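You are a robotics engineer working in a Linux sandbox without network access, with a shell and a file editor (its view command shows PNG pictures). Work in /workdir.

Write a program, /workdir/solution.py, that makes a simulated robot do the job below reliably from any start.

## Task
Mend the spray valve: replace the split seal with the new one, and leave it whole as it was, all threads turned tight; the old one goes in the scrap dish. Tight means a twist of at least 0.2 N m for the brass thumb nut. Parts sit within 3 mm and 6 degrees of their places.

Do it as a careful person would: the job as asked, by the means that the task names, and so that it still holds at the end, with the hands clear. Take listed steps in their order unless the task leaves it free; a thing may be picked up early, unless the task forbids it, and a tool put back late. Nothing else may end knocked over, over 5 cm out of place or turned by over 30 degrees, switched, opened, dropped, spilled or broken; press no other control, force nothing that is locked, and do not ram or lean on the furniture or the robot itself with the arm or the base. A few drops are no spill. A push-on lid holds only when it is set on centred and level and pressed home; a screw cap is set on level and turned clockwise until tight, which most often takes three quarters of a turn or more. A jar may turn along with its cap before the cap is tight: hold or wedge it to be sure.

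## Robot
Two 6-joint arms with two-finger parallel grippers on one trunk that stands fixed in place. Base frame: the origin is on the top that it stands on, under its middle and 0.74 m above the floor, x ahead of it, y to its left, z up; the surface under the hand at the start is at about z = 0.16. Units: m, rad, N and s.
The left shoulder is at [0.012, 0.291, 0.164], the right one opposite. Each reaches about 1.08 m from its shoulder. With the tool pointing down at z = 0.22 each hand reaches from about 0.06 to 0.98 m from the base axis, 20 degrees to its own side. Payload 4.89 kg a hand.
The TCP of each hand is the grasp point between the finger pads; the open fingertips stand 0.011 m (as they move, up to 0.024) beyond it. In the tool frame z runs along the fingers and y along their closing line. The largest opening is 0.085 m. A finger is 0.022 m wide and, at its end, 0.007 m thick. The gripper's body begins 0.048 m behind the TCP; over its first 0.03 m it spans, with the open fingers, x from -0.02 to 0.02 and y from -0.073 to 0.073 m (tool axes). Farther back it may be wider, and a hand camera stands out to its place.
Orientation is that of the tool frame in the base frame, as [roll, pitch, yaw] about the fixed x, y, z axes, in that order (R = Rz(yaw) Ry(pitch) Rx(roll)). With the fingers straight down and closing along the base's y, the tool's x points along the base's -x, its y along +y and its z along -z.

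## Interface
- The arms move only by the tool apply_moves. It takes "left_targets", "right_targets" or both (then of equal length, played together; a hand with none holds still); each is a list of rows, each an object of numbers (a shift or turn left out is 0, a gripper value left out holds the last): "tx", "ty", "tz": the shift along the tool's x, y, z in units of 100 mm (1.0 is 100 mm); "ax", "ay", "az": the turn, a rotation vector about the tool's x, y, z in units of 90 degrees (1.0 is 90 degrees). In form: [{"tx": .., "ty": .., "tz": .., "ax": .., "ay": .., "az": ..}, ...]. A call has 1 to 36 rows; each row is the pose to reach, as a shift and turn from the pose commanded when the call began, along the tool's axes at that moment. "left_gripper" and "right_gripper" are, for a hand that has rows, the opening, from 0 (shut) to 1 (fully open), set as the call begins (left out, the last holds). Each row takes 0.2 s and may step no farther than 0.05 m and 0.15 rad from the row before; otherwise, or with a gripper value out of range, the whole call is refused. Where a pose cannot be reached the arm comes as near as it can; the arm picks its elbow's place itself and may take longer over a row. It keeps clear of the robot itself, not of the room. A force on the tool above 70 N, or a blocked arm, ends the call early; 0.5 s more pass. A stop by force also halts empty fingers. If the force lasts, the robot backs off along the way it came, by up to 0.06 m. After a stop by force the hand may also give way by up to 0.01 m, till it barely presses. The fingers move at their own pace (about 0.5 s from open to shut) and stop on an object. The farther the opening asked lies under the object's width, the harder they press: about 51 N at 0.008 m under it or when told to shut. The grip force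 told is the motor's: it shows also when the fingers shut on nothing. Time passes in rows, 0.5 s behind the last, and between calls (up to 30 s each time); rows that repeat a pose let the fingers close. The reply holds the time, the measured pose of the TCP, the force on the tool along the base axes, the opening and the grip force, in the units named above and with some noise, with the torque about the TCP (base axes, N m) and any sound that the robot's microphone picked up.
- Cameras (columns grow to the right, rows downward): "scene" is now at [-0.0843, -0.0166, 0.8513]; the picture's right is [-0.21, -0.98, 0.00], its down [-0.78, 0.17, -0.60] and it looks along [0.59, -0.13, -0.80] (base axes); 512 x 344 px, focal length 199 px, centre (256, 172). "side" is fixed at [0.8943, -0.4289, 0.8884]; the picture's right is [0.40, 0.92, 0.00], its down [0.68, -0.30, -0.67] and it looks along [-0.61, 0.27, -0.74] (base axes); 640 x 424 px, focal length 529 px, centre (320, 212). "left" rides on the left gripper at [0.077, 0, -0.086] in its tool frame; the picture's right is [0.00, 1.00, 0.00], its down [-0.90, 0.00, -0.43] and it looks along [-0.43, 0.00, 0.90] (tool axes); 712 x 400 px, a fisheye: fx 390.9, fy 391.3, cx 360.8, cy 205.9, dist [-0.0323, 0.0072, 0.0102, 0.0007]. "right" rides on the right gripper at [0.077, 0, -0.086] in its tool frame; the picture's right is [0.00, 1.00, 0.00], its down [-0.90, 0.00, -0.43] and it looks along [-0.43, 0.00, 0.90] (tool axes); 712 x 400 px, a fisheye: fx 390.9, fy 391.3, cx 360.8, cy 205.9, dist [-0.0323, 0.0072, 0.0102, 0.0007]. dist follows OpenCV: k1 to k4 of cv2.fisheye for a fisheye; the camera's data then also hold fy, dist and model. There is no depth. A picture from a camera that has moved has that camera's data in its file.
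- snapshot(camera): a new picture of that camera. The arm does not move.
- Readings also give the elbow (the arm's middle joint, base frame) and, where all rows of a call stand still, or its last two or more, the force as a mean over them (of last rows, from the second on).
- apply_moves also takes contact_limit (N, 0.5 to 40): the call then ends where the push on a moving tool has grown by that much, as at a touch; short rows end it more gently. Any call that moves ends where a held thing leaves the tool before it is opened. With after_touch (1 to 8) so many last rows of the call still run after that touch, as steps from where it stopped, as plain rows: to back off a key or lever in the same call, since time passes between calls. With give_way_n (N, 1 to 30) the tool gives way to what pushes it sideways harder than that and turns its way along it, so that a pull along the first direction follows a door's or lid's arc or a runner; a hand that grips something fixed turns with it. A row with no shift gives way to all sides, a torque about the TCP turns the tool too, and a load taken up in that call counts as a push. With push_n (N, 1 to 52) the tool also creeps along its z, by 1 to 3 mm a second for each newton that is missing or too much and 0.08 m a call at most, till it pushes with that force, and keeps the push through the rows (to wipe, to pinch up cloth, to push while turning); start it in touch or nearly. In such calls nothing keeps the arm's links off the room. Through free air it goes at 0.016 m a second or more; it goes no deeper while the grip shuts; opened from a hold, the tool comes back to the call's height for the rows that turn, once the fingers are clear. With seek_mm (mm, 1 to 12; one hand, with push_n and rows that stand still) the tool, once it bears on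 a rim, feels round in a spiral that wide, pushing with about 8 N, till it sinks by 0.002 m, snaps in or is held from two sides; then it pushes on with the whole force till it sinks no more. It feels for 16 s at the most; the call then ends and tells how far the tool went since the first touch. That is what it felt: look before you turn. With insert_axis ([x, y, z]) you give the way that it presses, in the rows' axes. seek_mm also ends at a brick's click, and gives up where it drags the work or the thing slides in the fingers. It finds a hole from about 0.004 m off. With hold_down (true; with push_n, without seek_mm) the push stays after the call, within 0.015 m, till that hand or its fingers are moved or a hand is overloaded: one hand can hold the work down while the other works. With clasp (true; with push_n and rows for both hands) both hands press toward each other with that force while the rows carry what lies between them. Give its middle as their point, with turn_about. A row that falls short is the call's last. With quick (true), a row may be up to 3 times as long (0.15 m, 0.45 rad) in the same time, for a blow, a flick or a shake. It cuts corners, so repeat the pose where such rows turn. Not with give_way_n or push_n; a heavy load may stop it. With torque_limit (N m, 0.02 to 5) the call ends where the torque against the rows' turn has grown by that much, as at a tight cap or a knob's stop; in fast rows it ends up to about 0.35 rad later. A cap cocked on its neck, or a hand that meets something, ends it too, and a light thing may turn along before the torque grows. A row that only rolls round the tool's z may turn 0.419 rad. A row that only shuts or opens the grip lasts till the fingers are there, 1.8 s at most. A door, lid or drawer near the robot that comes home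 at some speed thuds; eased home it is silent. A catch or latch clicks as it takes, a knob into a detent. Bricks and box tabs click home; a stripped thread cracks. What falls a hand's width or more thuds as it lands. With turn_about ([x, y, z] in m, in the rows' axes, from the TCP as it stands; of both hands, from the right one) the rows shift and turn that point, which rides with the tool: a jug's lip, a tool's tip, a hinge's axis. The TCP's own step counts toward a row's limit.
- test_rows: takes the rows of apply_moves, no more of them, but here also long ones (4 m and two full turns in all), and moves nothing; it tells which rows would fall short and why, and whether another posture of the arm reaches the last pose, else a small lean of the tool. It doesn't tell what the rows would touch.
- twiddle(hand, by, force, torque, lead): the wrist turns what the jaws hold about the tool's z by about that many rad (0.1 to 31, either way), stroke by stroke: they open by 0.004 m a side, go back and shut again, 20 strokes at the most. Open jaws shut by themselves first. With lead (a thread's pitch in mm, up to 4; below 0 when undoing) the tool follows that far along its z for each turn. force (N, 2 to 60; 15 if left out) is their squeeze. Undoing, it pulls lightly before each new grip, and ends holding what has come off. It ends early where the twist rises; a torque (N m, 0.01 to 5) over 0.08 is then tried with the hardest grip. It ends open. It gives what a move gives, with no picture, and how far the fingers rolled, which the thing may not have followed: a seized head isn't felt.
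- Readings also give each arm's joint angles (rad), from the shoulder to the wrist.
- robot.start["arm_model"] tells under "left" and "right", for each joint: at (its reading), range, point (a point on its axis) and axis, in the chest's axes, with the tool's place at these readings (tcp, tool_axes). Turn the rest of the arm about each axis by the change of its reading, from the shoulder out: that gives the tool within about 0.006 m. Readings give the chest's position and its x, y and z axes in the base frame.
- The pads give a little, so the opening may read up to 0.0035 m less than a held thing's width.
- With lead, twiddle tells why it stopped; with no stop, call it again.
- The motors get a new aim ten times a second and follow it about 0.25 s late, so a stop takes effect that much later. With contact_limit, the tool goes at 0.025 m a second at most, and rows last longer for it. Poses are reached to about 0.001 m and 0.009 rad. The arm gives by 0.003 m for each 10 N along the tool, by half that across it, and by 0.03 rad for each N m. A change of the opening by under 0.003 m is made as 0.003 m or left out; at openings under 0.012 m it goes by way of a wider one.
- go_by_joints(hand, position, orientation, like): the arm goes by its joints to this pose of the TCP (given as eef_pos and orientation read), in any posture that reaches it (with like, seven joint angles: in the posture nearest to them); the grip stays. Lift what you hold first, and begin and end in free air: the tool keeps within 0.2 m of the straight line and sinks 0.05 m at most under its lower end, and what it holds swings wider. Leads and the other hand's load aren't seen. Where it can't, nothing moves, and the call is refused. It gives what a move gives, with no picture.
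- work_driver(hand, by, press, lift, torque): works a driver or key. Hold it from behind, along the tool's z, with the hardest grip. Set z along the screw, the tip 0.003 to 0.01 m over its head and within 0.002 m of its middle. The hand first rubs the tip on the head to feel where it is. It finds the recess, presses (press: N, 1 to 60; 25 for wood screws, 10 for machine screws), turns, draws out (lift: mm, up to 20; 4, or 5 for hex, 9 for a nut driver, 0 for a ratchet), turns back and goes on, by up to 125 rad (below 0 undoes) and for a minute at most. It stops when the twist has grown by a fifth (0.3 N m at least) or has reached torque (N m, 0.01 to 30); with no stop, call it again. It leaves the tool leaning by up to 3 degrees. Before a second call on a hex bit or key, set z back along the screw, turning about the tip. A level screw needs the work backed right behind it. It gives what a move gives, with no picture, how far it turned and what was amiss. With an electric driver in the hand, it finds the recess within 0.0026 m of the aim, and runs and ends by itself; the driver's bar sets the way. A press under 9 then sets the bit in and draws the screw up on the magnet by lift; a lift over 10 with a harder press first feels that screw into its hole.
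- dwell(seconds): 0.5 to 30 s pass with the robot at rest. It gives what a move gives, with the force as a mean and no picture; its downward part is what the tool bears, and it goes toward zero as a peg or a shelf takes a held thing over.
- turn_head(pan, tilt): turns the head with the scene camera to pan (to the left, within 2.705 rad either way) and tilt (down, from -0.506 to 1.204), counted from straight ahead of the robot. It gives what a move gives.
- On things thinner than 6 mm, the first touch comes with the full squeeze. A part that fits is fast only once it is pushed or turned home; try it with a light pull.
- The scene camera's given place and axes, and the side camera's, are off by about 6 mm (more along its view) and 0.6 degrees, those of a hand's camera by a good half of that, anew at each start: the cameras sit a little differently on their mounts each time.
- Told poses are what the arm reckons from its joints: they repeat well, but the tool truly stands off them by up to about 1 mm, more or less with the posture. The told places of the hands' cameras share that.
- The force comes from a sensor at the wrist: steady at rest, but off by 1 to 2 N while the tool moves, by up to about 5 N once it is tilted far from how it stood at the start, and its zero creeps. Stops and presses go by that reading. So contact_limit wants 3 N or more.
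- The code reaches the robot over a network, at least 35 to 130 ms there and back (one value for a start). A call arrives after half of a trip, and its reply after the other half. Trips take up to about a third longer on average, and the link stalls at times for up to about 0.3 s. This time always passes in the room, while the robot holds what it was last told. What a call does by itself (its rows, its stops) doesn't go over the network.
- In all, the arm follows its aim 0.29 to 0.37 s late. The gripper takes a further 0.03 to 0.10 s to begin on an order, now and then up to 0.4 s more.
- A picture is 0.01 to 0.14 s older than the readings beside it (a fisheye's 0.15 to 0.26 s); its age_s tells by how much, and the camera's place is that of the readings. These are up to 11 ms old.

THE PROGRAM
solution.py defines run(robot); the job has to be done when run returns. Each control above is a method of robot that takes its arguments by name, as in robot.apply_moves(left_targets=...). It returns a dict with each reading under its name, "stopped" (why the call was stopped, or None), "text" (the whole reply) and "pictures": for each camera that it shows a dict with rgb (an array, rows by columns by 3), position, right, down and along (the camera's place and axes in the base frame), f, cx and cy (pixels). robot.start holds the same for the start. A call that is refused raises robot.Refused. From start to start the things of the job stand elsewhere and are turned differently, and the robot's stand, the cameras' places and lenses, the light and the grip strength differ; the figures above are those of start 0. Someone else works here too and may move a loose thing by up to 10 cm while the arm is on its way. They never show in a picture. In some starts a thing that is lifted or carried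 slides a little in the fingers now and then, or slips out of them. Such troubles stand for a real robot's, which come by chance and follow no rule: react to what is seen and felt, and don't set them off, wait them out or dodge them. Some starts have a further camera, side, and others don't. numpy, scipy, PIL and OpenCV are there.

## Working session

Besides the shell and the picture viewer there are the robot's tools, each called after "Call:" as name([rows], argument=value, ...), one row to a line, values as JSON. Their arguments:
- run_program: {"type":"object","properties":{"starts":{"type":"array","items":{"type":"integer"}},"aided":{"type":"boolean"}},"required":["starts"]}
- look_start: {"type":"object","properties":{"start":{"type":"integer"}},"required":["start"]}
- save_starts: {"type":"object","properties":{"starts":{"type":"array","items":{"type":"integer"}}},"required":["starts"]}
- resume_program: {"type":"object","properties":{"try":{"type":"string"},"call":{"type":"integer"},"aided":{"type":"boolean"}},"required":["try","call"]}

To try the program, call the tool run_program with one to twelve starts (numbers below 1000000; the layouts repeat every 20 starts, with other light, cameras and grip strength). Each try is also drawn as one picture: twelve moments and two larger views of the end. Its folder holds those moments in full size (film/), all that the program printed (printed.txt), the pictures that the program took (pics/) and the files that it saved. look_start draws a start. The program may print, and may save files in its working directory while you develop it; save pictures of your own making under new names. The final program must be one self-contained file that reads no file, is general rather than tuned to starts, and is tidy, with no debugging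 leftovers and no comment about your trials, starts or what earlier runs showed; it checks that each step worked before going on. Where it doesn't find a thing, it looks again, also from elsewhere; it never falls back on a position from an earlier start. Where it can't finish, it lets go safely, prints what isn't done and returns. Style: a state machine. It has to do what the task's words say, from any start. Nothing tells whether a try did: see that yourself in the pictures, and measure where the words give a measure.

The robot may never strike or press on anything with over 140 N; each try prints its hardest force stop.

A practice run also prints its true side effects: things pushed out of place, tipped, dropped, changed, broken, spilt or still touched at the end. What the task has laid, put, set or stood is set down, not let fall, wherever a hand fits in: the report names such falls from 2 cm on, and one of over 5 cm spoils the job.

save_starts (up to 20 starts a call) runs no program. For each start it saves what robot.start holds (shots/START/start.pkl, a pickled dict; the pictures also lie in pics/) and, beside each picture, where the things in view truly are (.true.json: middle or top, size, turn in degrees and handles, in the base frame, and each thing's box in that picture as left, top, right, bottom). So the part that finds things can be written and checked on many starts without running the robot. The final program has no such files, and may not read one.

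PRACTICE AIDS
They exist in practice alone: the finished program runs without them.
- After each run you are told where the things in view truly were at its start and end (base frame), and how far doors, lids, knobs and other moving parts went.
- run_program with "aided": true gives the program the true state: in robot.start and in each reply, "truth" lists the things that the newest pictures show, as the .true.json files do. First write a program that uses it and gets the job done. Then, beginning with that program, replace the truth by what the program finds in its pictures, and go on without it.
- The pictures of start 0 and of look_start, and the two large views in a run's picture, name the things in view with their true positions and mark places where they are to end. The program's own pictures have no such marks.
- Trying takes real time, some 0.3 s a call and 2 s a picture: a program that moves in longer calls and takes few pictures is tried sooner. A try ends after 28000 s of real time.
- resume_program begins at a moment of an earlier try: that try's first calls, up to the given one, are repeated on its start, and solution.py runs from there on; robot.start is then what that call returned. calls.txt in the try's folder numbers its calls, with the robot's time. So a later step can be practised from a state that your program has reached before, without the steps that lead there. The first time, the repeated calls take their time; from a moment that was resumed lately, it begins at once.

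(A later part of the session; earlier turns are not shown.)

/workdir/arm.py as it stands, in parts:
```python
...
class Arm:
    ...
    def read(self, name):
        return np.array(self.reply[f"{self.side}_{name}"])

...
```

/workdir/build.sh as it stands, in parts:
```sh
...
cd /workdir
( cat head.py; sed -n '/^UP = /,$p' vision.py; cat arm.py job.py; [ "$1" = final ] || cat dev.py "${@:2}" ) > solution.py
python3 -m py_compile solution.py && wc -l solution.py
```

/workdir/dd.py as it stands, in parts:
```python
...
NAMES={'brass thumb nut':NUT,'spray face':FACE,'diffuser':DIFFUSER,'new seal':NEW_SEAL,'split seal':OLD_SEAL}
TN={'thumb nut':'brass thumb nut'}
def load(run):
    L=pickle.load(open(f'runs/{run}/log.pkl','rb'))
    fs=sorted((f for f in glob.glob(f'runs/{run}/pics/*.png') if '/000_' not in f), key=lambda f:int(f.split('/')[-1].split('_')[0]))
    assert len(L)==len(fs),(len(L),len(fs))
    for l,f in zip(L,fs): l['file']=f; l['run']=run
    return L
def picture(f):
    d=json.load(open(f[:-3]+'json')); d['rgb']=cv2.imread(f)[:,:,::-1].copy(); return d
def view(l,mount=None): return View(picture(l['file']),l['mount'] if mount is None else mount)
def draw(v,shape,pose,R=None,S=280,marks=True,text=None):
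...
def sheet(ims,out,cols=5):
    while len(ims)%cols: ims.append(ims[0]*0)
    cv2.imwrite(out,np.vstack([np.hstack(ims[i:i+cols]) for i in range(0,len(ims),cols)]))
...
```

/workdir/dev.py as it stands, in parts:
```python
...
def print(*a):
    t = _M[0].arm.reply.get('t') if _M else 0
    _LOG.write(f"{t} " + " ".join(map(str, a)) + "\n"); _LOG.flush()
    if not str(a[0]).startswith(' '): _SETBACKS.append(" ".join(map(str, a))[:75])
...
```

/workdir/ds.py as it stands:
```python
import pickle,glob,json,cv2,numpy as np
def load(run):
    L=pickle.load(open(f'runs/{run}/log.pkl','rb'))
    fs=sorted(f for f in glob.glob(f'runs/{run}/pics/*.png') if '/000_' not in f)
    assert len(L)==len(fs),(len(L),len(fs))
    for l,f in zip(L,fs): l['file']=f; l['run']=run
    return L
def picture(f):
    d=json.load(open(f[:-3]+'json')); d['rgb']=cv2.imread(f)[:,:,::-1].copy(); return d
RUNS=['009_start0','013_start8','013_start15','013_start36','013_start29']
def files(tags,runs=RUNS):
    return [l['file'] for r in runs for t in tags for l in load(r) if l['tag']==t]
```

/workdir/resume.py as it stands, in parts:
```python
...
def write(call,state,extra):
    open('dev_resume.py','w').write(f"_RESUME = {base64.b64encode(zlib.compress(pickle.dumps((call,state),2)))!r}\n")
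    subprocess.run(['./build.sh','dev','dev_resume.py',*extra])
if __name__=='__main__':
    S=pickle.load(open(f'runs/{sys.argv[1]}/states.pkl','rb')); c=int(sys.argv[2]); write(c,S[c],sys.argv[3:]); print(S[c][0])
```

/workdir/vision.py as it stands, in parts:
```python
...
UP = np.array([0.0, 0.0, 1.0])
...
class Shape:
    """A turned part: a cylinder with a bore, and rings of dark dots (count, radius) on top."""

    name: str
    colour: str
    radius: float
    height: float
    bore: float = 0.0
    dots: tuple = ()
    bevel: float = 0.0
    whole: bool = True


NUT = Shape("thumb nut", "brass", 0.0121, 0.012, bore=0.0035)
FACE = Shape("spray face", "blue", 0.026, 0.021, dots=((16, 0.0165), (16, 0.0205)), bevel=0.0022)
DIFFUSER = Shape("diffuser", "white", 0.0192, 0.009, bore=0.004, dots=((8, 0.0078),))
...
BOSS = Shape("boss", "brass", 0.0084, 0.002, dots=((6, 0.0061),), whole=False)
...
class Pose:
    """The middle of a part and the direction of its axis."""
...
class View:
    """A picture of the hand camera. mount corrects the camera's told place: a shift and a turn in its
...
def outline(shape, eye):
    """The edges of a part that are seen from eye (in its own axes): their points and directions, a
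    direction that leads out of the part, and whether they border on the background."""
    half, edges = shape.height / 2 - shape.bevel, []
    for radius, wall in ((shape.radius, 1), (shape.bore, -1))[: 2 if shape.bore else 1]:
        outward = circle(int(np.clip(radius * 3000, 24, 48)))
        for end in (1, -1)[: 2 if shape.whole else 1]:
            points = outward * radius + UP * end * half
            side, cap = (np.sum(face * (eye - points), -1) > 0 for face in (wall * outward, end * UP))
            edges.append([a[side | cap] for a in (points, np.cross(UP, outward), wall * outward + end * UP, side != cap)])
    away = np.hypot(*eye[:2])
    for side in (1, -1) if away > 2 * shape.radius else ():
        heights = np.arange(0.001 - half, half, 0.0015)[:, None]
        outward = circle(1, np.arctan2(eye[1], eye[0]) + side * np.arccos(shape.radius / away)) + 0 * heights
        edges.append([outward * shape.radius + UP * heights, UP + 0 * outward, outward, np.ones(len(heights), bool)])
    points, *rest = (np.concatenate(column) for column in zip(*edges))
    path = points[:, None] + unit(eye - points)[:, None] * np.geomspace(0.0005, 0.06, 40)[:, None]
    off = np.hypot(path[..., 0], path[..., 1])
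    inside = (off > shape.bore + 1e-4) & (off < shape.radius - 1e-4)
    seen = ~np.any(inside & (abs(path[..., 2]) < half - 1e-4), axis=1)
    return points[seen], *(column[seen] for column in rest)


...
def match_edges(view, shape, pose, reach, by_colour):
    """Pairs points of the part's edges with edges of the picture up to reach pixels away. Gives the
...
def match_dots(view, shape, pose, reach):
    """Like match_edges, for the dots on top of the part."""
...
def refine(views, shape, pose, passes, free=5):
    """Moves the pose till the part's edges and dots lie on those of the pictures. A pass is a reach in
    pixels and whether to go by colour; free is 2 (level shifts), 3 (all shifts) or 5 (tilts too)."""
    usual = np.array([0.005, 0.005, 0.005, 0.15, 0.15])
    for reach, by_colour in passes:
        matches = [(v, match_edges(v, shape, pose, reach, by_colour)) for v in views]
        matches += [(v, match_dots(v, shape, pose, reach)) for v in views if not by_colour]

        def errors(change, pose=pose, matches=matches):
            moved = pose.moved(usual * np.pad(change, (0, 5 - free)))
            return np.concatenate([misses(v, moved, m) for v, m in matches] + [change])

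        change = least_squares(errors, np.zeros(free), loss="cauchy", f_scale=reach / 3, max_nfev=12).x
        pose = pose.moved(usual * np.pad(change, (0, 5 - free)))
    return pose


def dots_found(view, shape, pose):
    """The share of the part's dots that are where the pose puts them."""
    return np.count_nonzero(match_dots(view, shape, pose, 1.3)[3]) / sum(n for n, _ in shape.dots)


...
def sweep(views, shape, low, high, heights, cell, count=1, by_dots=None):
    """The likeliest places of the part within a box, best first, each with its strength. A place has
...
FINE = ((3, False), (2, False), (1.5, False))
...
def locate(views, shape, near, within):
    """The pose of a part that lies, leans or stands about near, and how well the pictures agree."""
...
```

View /workdir/v/a.png

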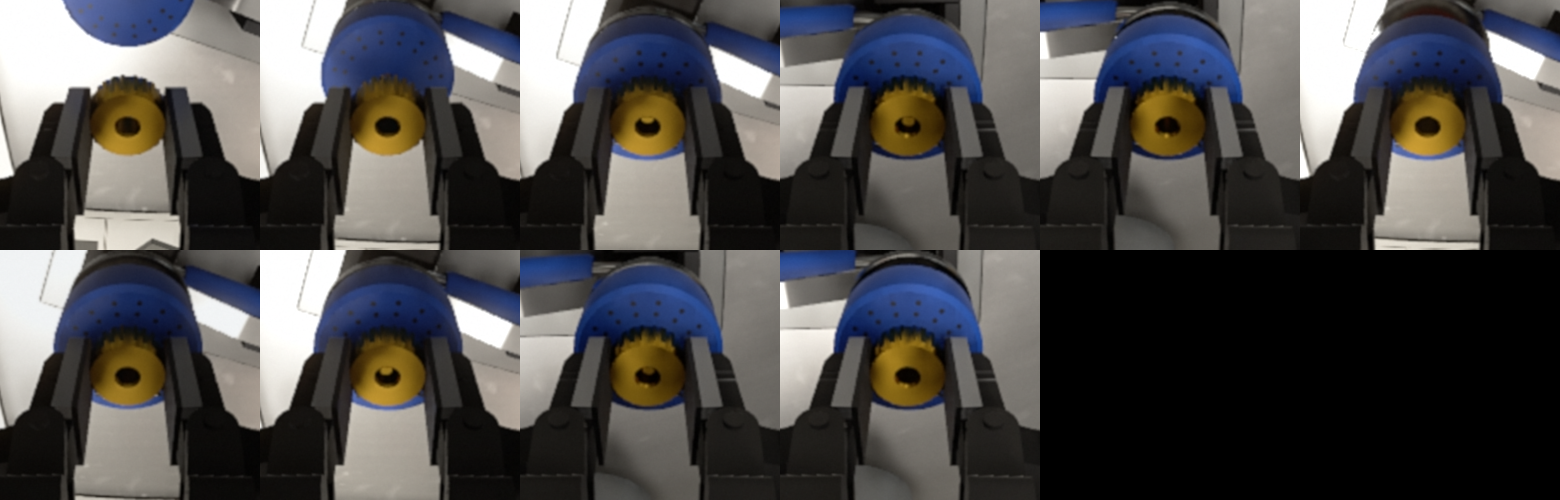

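```bash
cd /workdir; python3 - <<'E'
import ds,pickle
from dd import *
M=pickle.load(open('mounts.pkl','rb')); ims=[]
for run in ('013_start29','013_start8'):
  for l in ds.load(run):
    T=l['truth'].get('diffuser')
    if T and l['tag'] in ('on_diffuser','held_diffuser','hover_diffuser','around_diffuser','fitted_diffuser','after_diffuser','left_diffuser'):
        v=View(picture(l['file']),np.pad(M[run],(0,2))); ims.append(draw(v,DIFFUSER,Pose(np.array(T['centre']),UP),S=320,marks=False,text=f"{run[4:]} {l['tag']} t{T['tilt']}"))
sheet(ims,'v/a.png',6)
E
grep -h -A4 "== fit thumb" runs/015_start*/log.txt | grep -E "held|stud" | cut -c1-100 | paste - - ; grep -h -B1 "== screw" runs/015_start*/log.txt | grep examine | cut -c1-130
```

```text
416.5    stud [183.6 -96.7 114.2] pic 264	416.5    held [-1.2 -0.2 21.8] slant 0.0 w0.026 g43.1
572.8    stud [281.5 -19.3 114.2] pic 394	572.8    held [-1.7 0.2 22.9] slant 0.0 w0.0248 g42.9
445.3    stud [194.0 -25.9 114.2] pic 281	445.3    held [0.2 -0.3 19.2] slant 0.0 w0.0248 g46.9
431.2    stud [263.8 -39.7 100.5] pic 274	431.2    held [-1.4 -0.3 20.3] slant 0.0 w0.0248 g48.3
465.3    stud [303.4 -141.3 114.2] pic 299	465.3    held [-0.0 -0.4 19.5] slant 0.0 w0.0248 g40.1
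456.5    stud [315.8 -114.7 114.2] pic 288	456.5    held [-1.0 0.1 21.7] slant 0.0 w0.0258 g46.6
504.2    stud [316.2 -70.5 114.2] pic 318	504.2    held [-0.6 0.1 23.5] slant 0.0 w0.0248 g45.5
457.7    stud [214.6 -128.9 100.5] pic 292	457.7    held [0.1 -0.2 20.9] slant 0.11 w0.0248 g41.8
487.7    stud [214.5 -128.9 100.5] pic 314	487.7    held [0.6 -0.4 20.8] slant 0.09 w0.026 g41.5
458.4    stud [290.1 -26.7 114.2] pic 288	458.4    held [-1.2 -0.3 21.9] slant 0.0 w0.0255 g38.1
436.3    stud [369.6 -91.7 114.2] pic 282	436.3    held [-1.8 0.3 23.9] slant 0.0 w0.0255 g46.2
450.7    stud [185.2 -33.2 114.2] pic 281	450.7    held [-0.6 -0.2 20.4] slant 0.0 w0.0248 g42.7
488.2    stud [314.9 -115.2 114.2] pic 301	488.2    held [-2.0 0.1 22.5] slant 0.0 w0.026 g43.8
428.2    examine [184.1 -96.5 120.8] -> [183.4 -96.3 122.7] t0 mark 0.50 true [184.0 -96.0 123.0] t0 pic 275
584.5    examine [281.6 -19.0 121.3] -> [282.1 -19.2 122.2] t0 mark 0.58 true [282.0 -19.0 123.0] t0 pic 405
457.2    examine [193.9 -26.1 121.6] -> [194.6 -25.5 122.2] t0 mark 0.45 true [195.0 -25.0 123.0] t0 pic 292
443.2    examine [262.8 -38.9 123.6] -> [262.8 -37.3 122.8] t20 mark 0.51 true [261.0 -37.0 123.0] t14 pic 285
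476.6    examine [303.6 -141.9 122.4] -> [303.8 -141.6 122.4] t0 mark 0.60 true [303.0 -141.0 123.0] t0 pic 310
468.7    examine [316.2 -114.8 121.3] -> [315.6 -114.7 122.2] t0 mark 0.61 true [315.0 -115.0 123.0] t0 pic 299
516.0    examine [316.0 -70.2 122.0] -> [316.7 -70.4 122.1] t0 mark 0.57 true [316.0 -70.0 123.0] t0 pic 329
499.9    examine [215.1 -129.1 124.6] -> [218.3 -128.2 122.0] t29 mark 0.63 true [218.0 -128.0 122.0] t152 pic 325
624.5    examine [218.3 -128.2 122.0] -> [214.2 -129.0 117.2] t0 mark 0.51 true [214.0 -129.0 117.0] t180 pic 383
748.0    examine [214.2 -129.0 117.2] -> [214.4 -129.5 116.6] t0 mark 0.50 true [214.0 -129.0 117.0] t180 pic 441
871.4    examine [214.4 -129.5 116.6] -> [214.8 -129.3 116.4] t0 mark 0.47 true [214.0 -129.0 117.0] t180 pic 499
994.2    examine [214.8 -129.3 116.4] -> [214.6 -129.5 116.4] t0 mark 0.46 true [214.0 -129.0 117.0] t180 pic 557
1117.0    examine [214.6 -129.5 116.4] -> [214.0 -129.0 116.9] t0 mark 0.52 true [214.0 -129.0 117.0] t180 pic 615
470.8    examine [290.4 -27.2 122.0] -> [290.9 -26.6 122.2] t0 mark 0.56 true [291.0 -27.0 123.0] t0 pic 299
447.8    examine [369.7 -91.6 120.2] -> [370.1 -91.9 122.0] t0 mark 0.55 true [370.0 -92.0 123.0] t0 pic 293
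463.5    examine [185.4 -32.8 121.6] -> [184.7 -32.9 122.6] t0 mark 0.60 true [185.0 -32.0 123.0] t0 pic 292
500.8    examine [314.8 -114.8 120.7] -> [314.8 -115.3 122.6] t0 mark 0.58 true [315.0 -115.0 123.0] t0 pic 312
```

View /workdir/v/a.png

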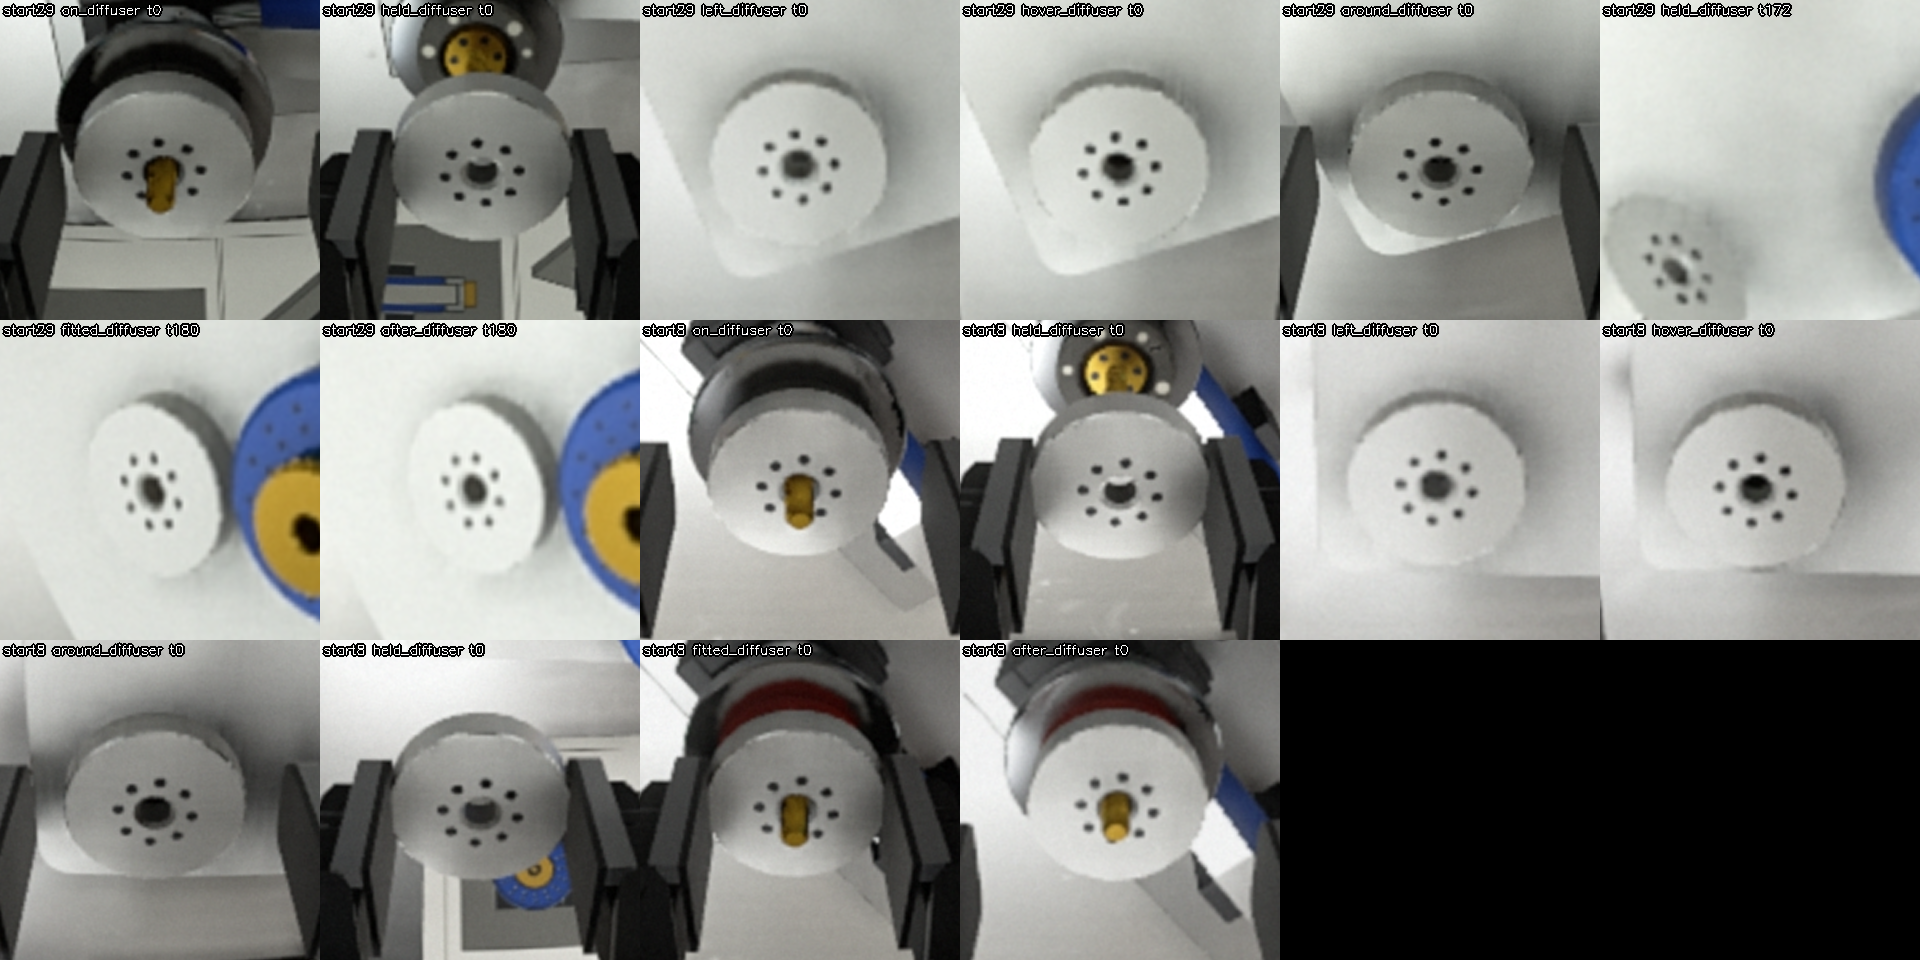

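```bash
cd /workdir; awk '/== fit new seal/{f=1} f' runs/015_start10/log.txt | head -16 | cut -c1-150; python3 - <<'E'
from dd import *
ims=[]
for run in ('015_start10','015_start11','015_start29','015_start1'):
  n=0
  for l in load(run):
    if l['part']=='new seal' and 'sight_stud' in l['tag'][:2] and n<3:
        n+=1; v=view(l); c=np.array([*(l['at'][:2]-.035*np.array([np.cos(l['ori'][2]+np.pi),np.sin(l['ori'][2]+np.pi)])),.0968])
        (centre,st),=sweep([v],BOSS,c[:2]-.012,c[:2]+.012,[.0968],.0005,by_dots=True)
        p=refine([v],BOSS,Pose(centre,UP),FINE,2)
        ims.append(draw(v,BOSS,p,R=40,S=320,text=f"{run[4:]} {l['call']} {dots_found(v,BOSS,p):.2f} {np.round((p.centre-c)[:2]*1e3,1)}"))
sheet(ims,'v/a.png',5)
E
```

```text
304.0  == fit new seal call 183
306.3    track False [282.1 -19.2 96.8]
311.5    track True [282.2 -19.1 96.8]
314.0    track False [282.2 -19.1 96.8]
319.2    track True [282.1 -19.3 96.8]
319.2 fit (new seal): the stud is not seen
319.2  == recover new seal call 197
320.2  == fit new seal call 198
322.6    track False [282.1 -19.3 96.8]
327.8    track True [282.2 -19.1 96.8]
330.3    track False [282.2 -19.1 96.8]
335.5    track True [282.2 -19.1 96.8]
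335.5 fit (new seal): the stud is not seen
335.5  == recover new seal call 212
336.6  == fit new seal call 213
339.0    track False [282.2 -19.1 96.8]
```

View /workdir/v/a.png

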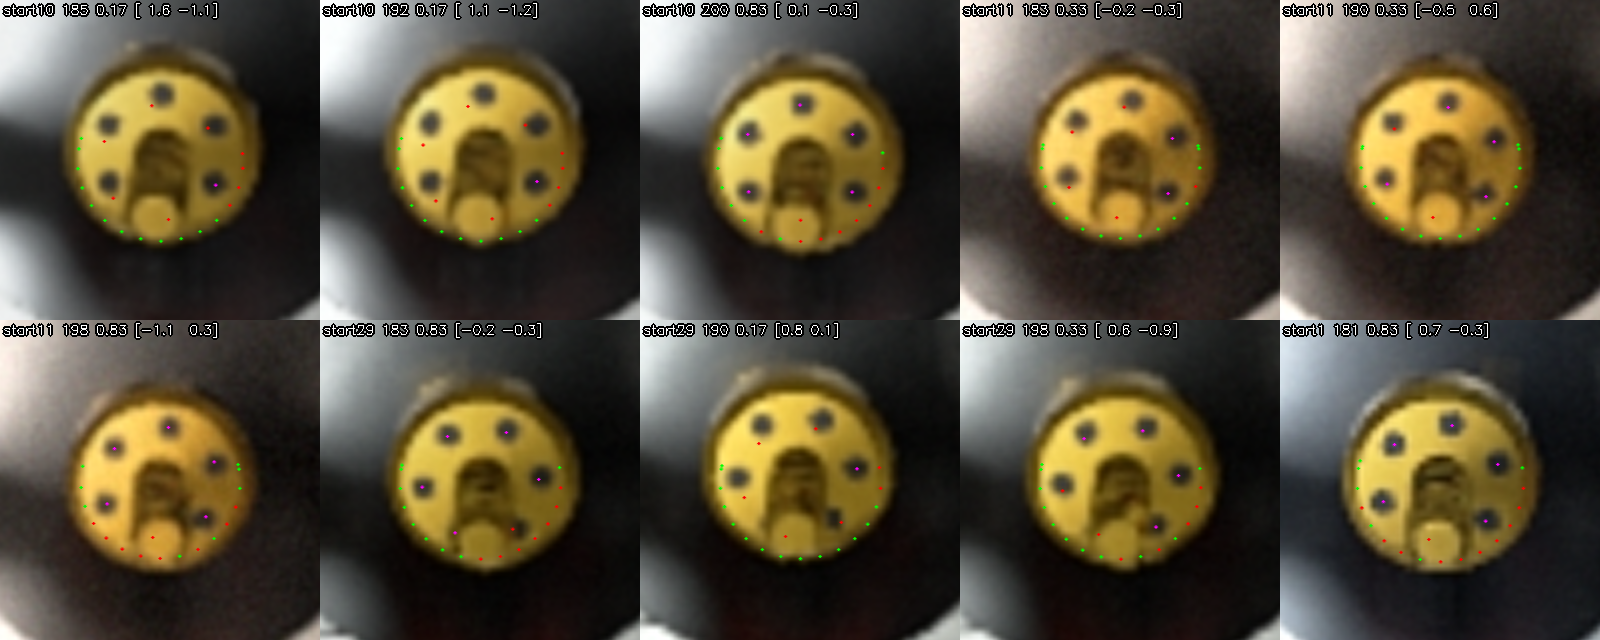

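```bash
cd /workdir; python3 - <<'E'
s=open('vision.py').read()
s=s.replace('''    bevel: float = 0.0
''','''    bevel: float = 0.0
    knurl: float = 0.0
''')
s=s.replace('NUT = Shape("thumb nut", "brass", 0.0121, 0.012, bore=0.0035)','NUT = Shape("thumb nut", "brass", 0.0117, 0.012, bore=0.0035, knurl=0.0007)')
s=s.replace('''            points = outward * radius + UP * end * half
''','''            points = outward * (radius + shape.knurl * (wall > 0 > end * eye[2])) + UP * end * half
''')
s=s.replace("edges.append([outward * shape.radius + UP * heights,","edges.append([outward * (shape.radius + shape.knurl) + UP * heights,")
s=s.replace('''        matches = [(v, match_edges(v, shape, pose, reach, by_colour)) for v in views]
        matches += [(v, match_dots(v, shape, pose, reach)) for v in views if not by_colour]
''','''        matches = [(v, match_edges(v, shape, pose, reach, by_colour)) for v in views if shape is not BOSS]
        matches += [(v, match_dots(v, shape, pose, reach)) for v in views if not by_colour]
''')
open('vision.py','w').write(s)
E
cat > t_held.py <<'E'
from dd import *
import sys,glob
runs=[r[5:] for r in sorted(glob.glob('runs/015_*'))]+['014_start0','014_start15']
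def held_cases(part):
  for run in runs:
    n=0
    for l in load(run):
        T=l['truth'].get(TN.get(part,part))
        if l['part']==part and 'sight_stud' in l['tag'][:2] and T and n<1:
            n+=1; yield run,l,view(l),np.array(T['centre']),T
if __name__=='__main__':
  import dataclasses
  C=list(held_cases('thumb nut'))
  for R,K,B in ((.0121,0,.0035),(.0117,0,.0039),(.0117,.0007,.0035),(.0117,.0007,.0038),(.0119,.0005,.0036),(.0115,.001,.0036)):
    sh=dataclasses.replace(NUT,radius=R,knurl=K,bore=B); o=[]
    for run,l,v,c,T in C:
        p,s=locate([v],sh,c+[.0005,.0005,.001],.006); o.append([*(p.centre-c)*1e3,np.degrees(p.tilt),s])
    o=np.array(o); print(R,K,B,np.round(o.mean(0),2),np.round(o.std(0),2),np.round(o[:,3]),np.round(o[:,4].min(),2))
  for part in ('diffuser','spray face'):
    o=[]
    for run,l,v,c,T in held_cases(part):
        p,s=locate([v],NAMES[part],c+[.0005,.0005,.001],.006); o.append([*(p.centre-c)*1e3,np.degrees(p.tilt),s])
    o=np.array(o); print(part,np.round(o.mean(0),2),np.round(o.std(0),2),np.round(o[:,3]),np.round(o[:,4].min(),2))
  o=[]
  for run,l,v,c,T in held_cases('new seal'):
        c=np.array([*(l['at'][:2]-.035*np.array([np.cos(l['ori'][2]+np.pi),np.sin(l['ori'][2]+np.pi)])),.0968])
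        (centre,st),=sweep([v],BOSS,c[:2]-.012,c[:2]+.012,[.0968],.0005,by_dots=True)
        p=refine([v],BOSS,Pose(centre,UP),FINE,2); print(run,round(dots_found(v,BOSS,p),2),np.round((p.centre-c)*1e3,1))
E
python3 t_held.py
```

```text
0.0121 0 0.0035 [ 0.8  -0.15 -1.13  0.    0.52] [0.5  0.44 0.5  0.   0.05] [0. 0. 0. 0. 0. 0. 0. 0. 0. 0. 0. 0. 0. 0.] 0.4
0.0117 0 0.0039 [-0.77 -0.03  1.05  0.    0.54] [0.47 0.46 0.54 0.   0.03] [0. 0. 0. 0. 0. 0. 0. 0. 0. 0. 0. 0. 0. 0.] 0.48
0.0117 0.0007 0.0035 [0.01 0.03 0.25 0.   0.52] [0.52 0.41 0.47 0.   0.04] [0. 0. 0. 0. 0. 0. 0. 0. 0. 0. 0. 0. 0. 0.] 0.43
0.0117 0.0007 0.0038 [ 0.16  0.01 -0.02  0.    0.54] [0.42 0.44 0.47 0.   0.03] [0. 0. 0. 0. 0. 0. 0. 0. 0. 0. 0. 0. 0. 0.] 0.47
0.0119 0.0005 0.0036 [ 0.68  0.01 -0.75  0.    0.54] [0.47 0.41 0.44 0.   0.03] [0. 0. 0. 0. 0. 0. 0. 0. 0. 0. 0. 0. 0. 0.] 0.49
0.0115 0.001 0.0036 [-0.45  0.01  0.94  0.    0.48] [0.53 0.41 0.57 0.   0.04] [0. 0. 0. 0. 0. 0. 0. 0. 0. 0. 0. 0. 0. 0.] 0.42
diffuser [0.01 0.05 0.01 0.   0.78] [0.39 0.51 0.4  0.   0.06] [0. 0. 0. 0. 0. 0. 0. 0. 0. 0. 0. 0. 0. 0.] 0.7
spray face [-0.04  0.05 -0.18  0.    0.68] [0.34 0.31 0.29 0.   0.05] [0. 0. 0. 0. 0. 0. 0. 0. 0. 0. 0. 0. 0. 0.] 0.62
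015_start1 0.83 [ 0.7 -0.3  0. ]
015_start10 0.83 [ 0.5 -0.9  0. ]
015_start11 0.83 [-1.  -0.2  0. ]
015_start12 0.83 [-0.4  0.1  0. ]
015_start2 0.83 [ 0.2 -0.6  0. ]
015_start29 0.83 [-0.3 -0.2  0. ]
015_start3 0.83 [0.1 0.2 0. ]
015_start4 0.83 [-0.1 -0.1  0. ]
015_start5 1.0 [0.5 0.1 0. ]
015_start6 0.83 [ 0.  -0.9  0. ]
015_start7 0.83 [-0.5 -0.1  0. ]
015_start9 1.0 [1.  0.5 0. ]
014_start0 0.83 [ 0.4 -1.1  0. ]
014_start15 0.67 [-0.3 -0.3  0. ]
```

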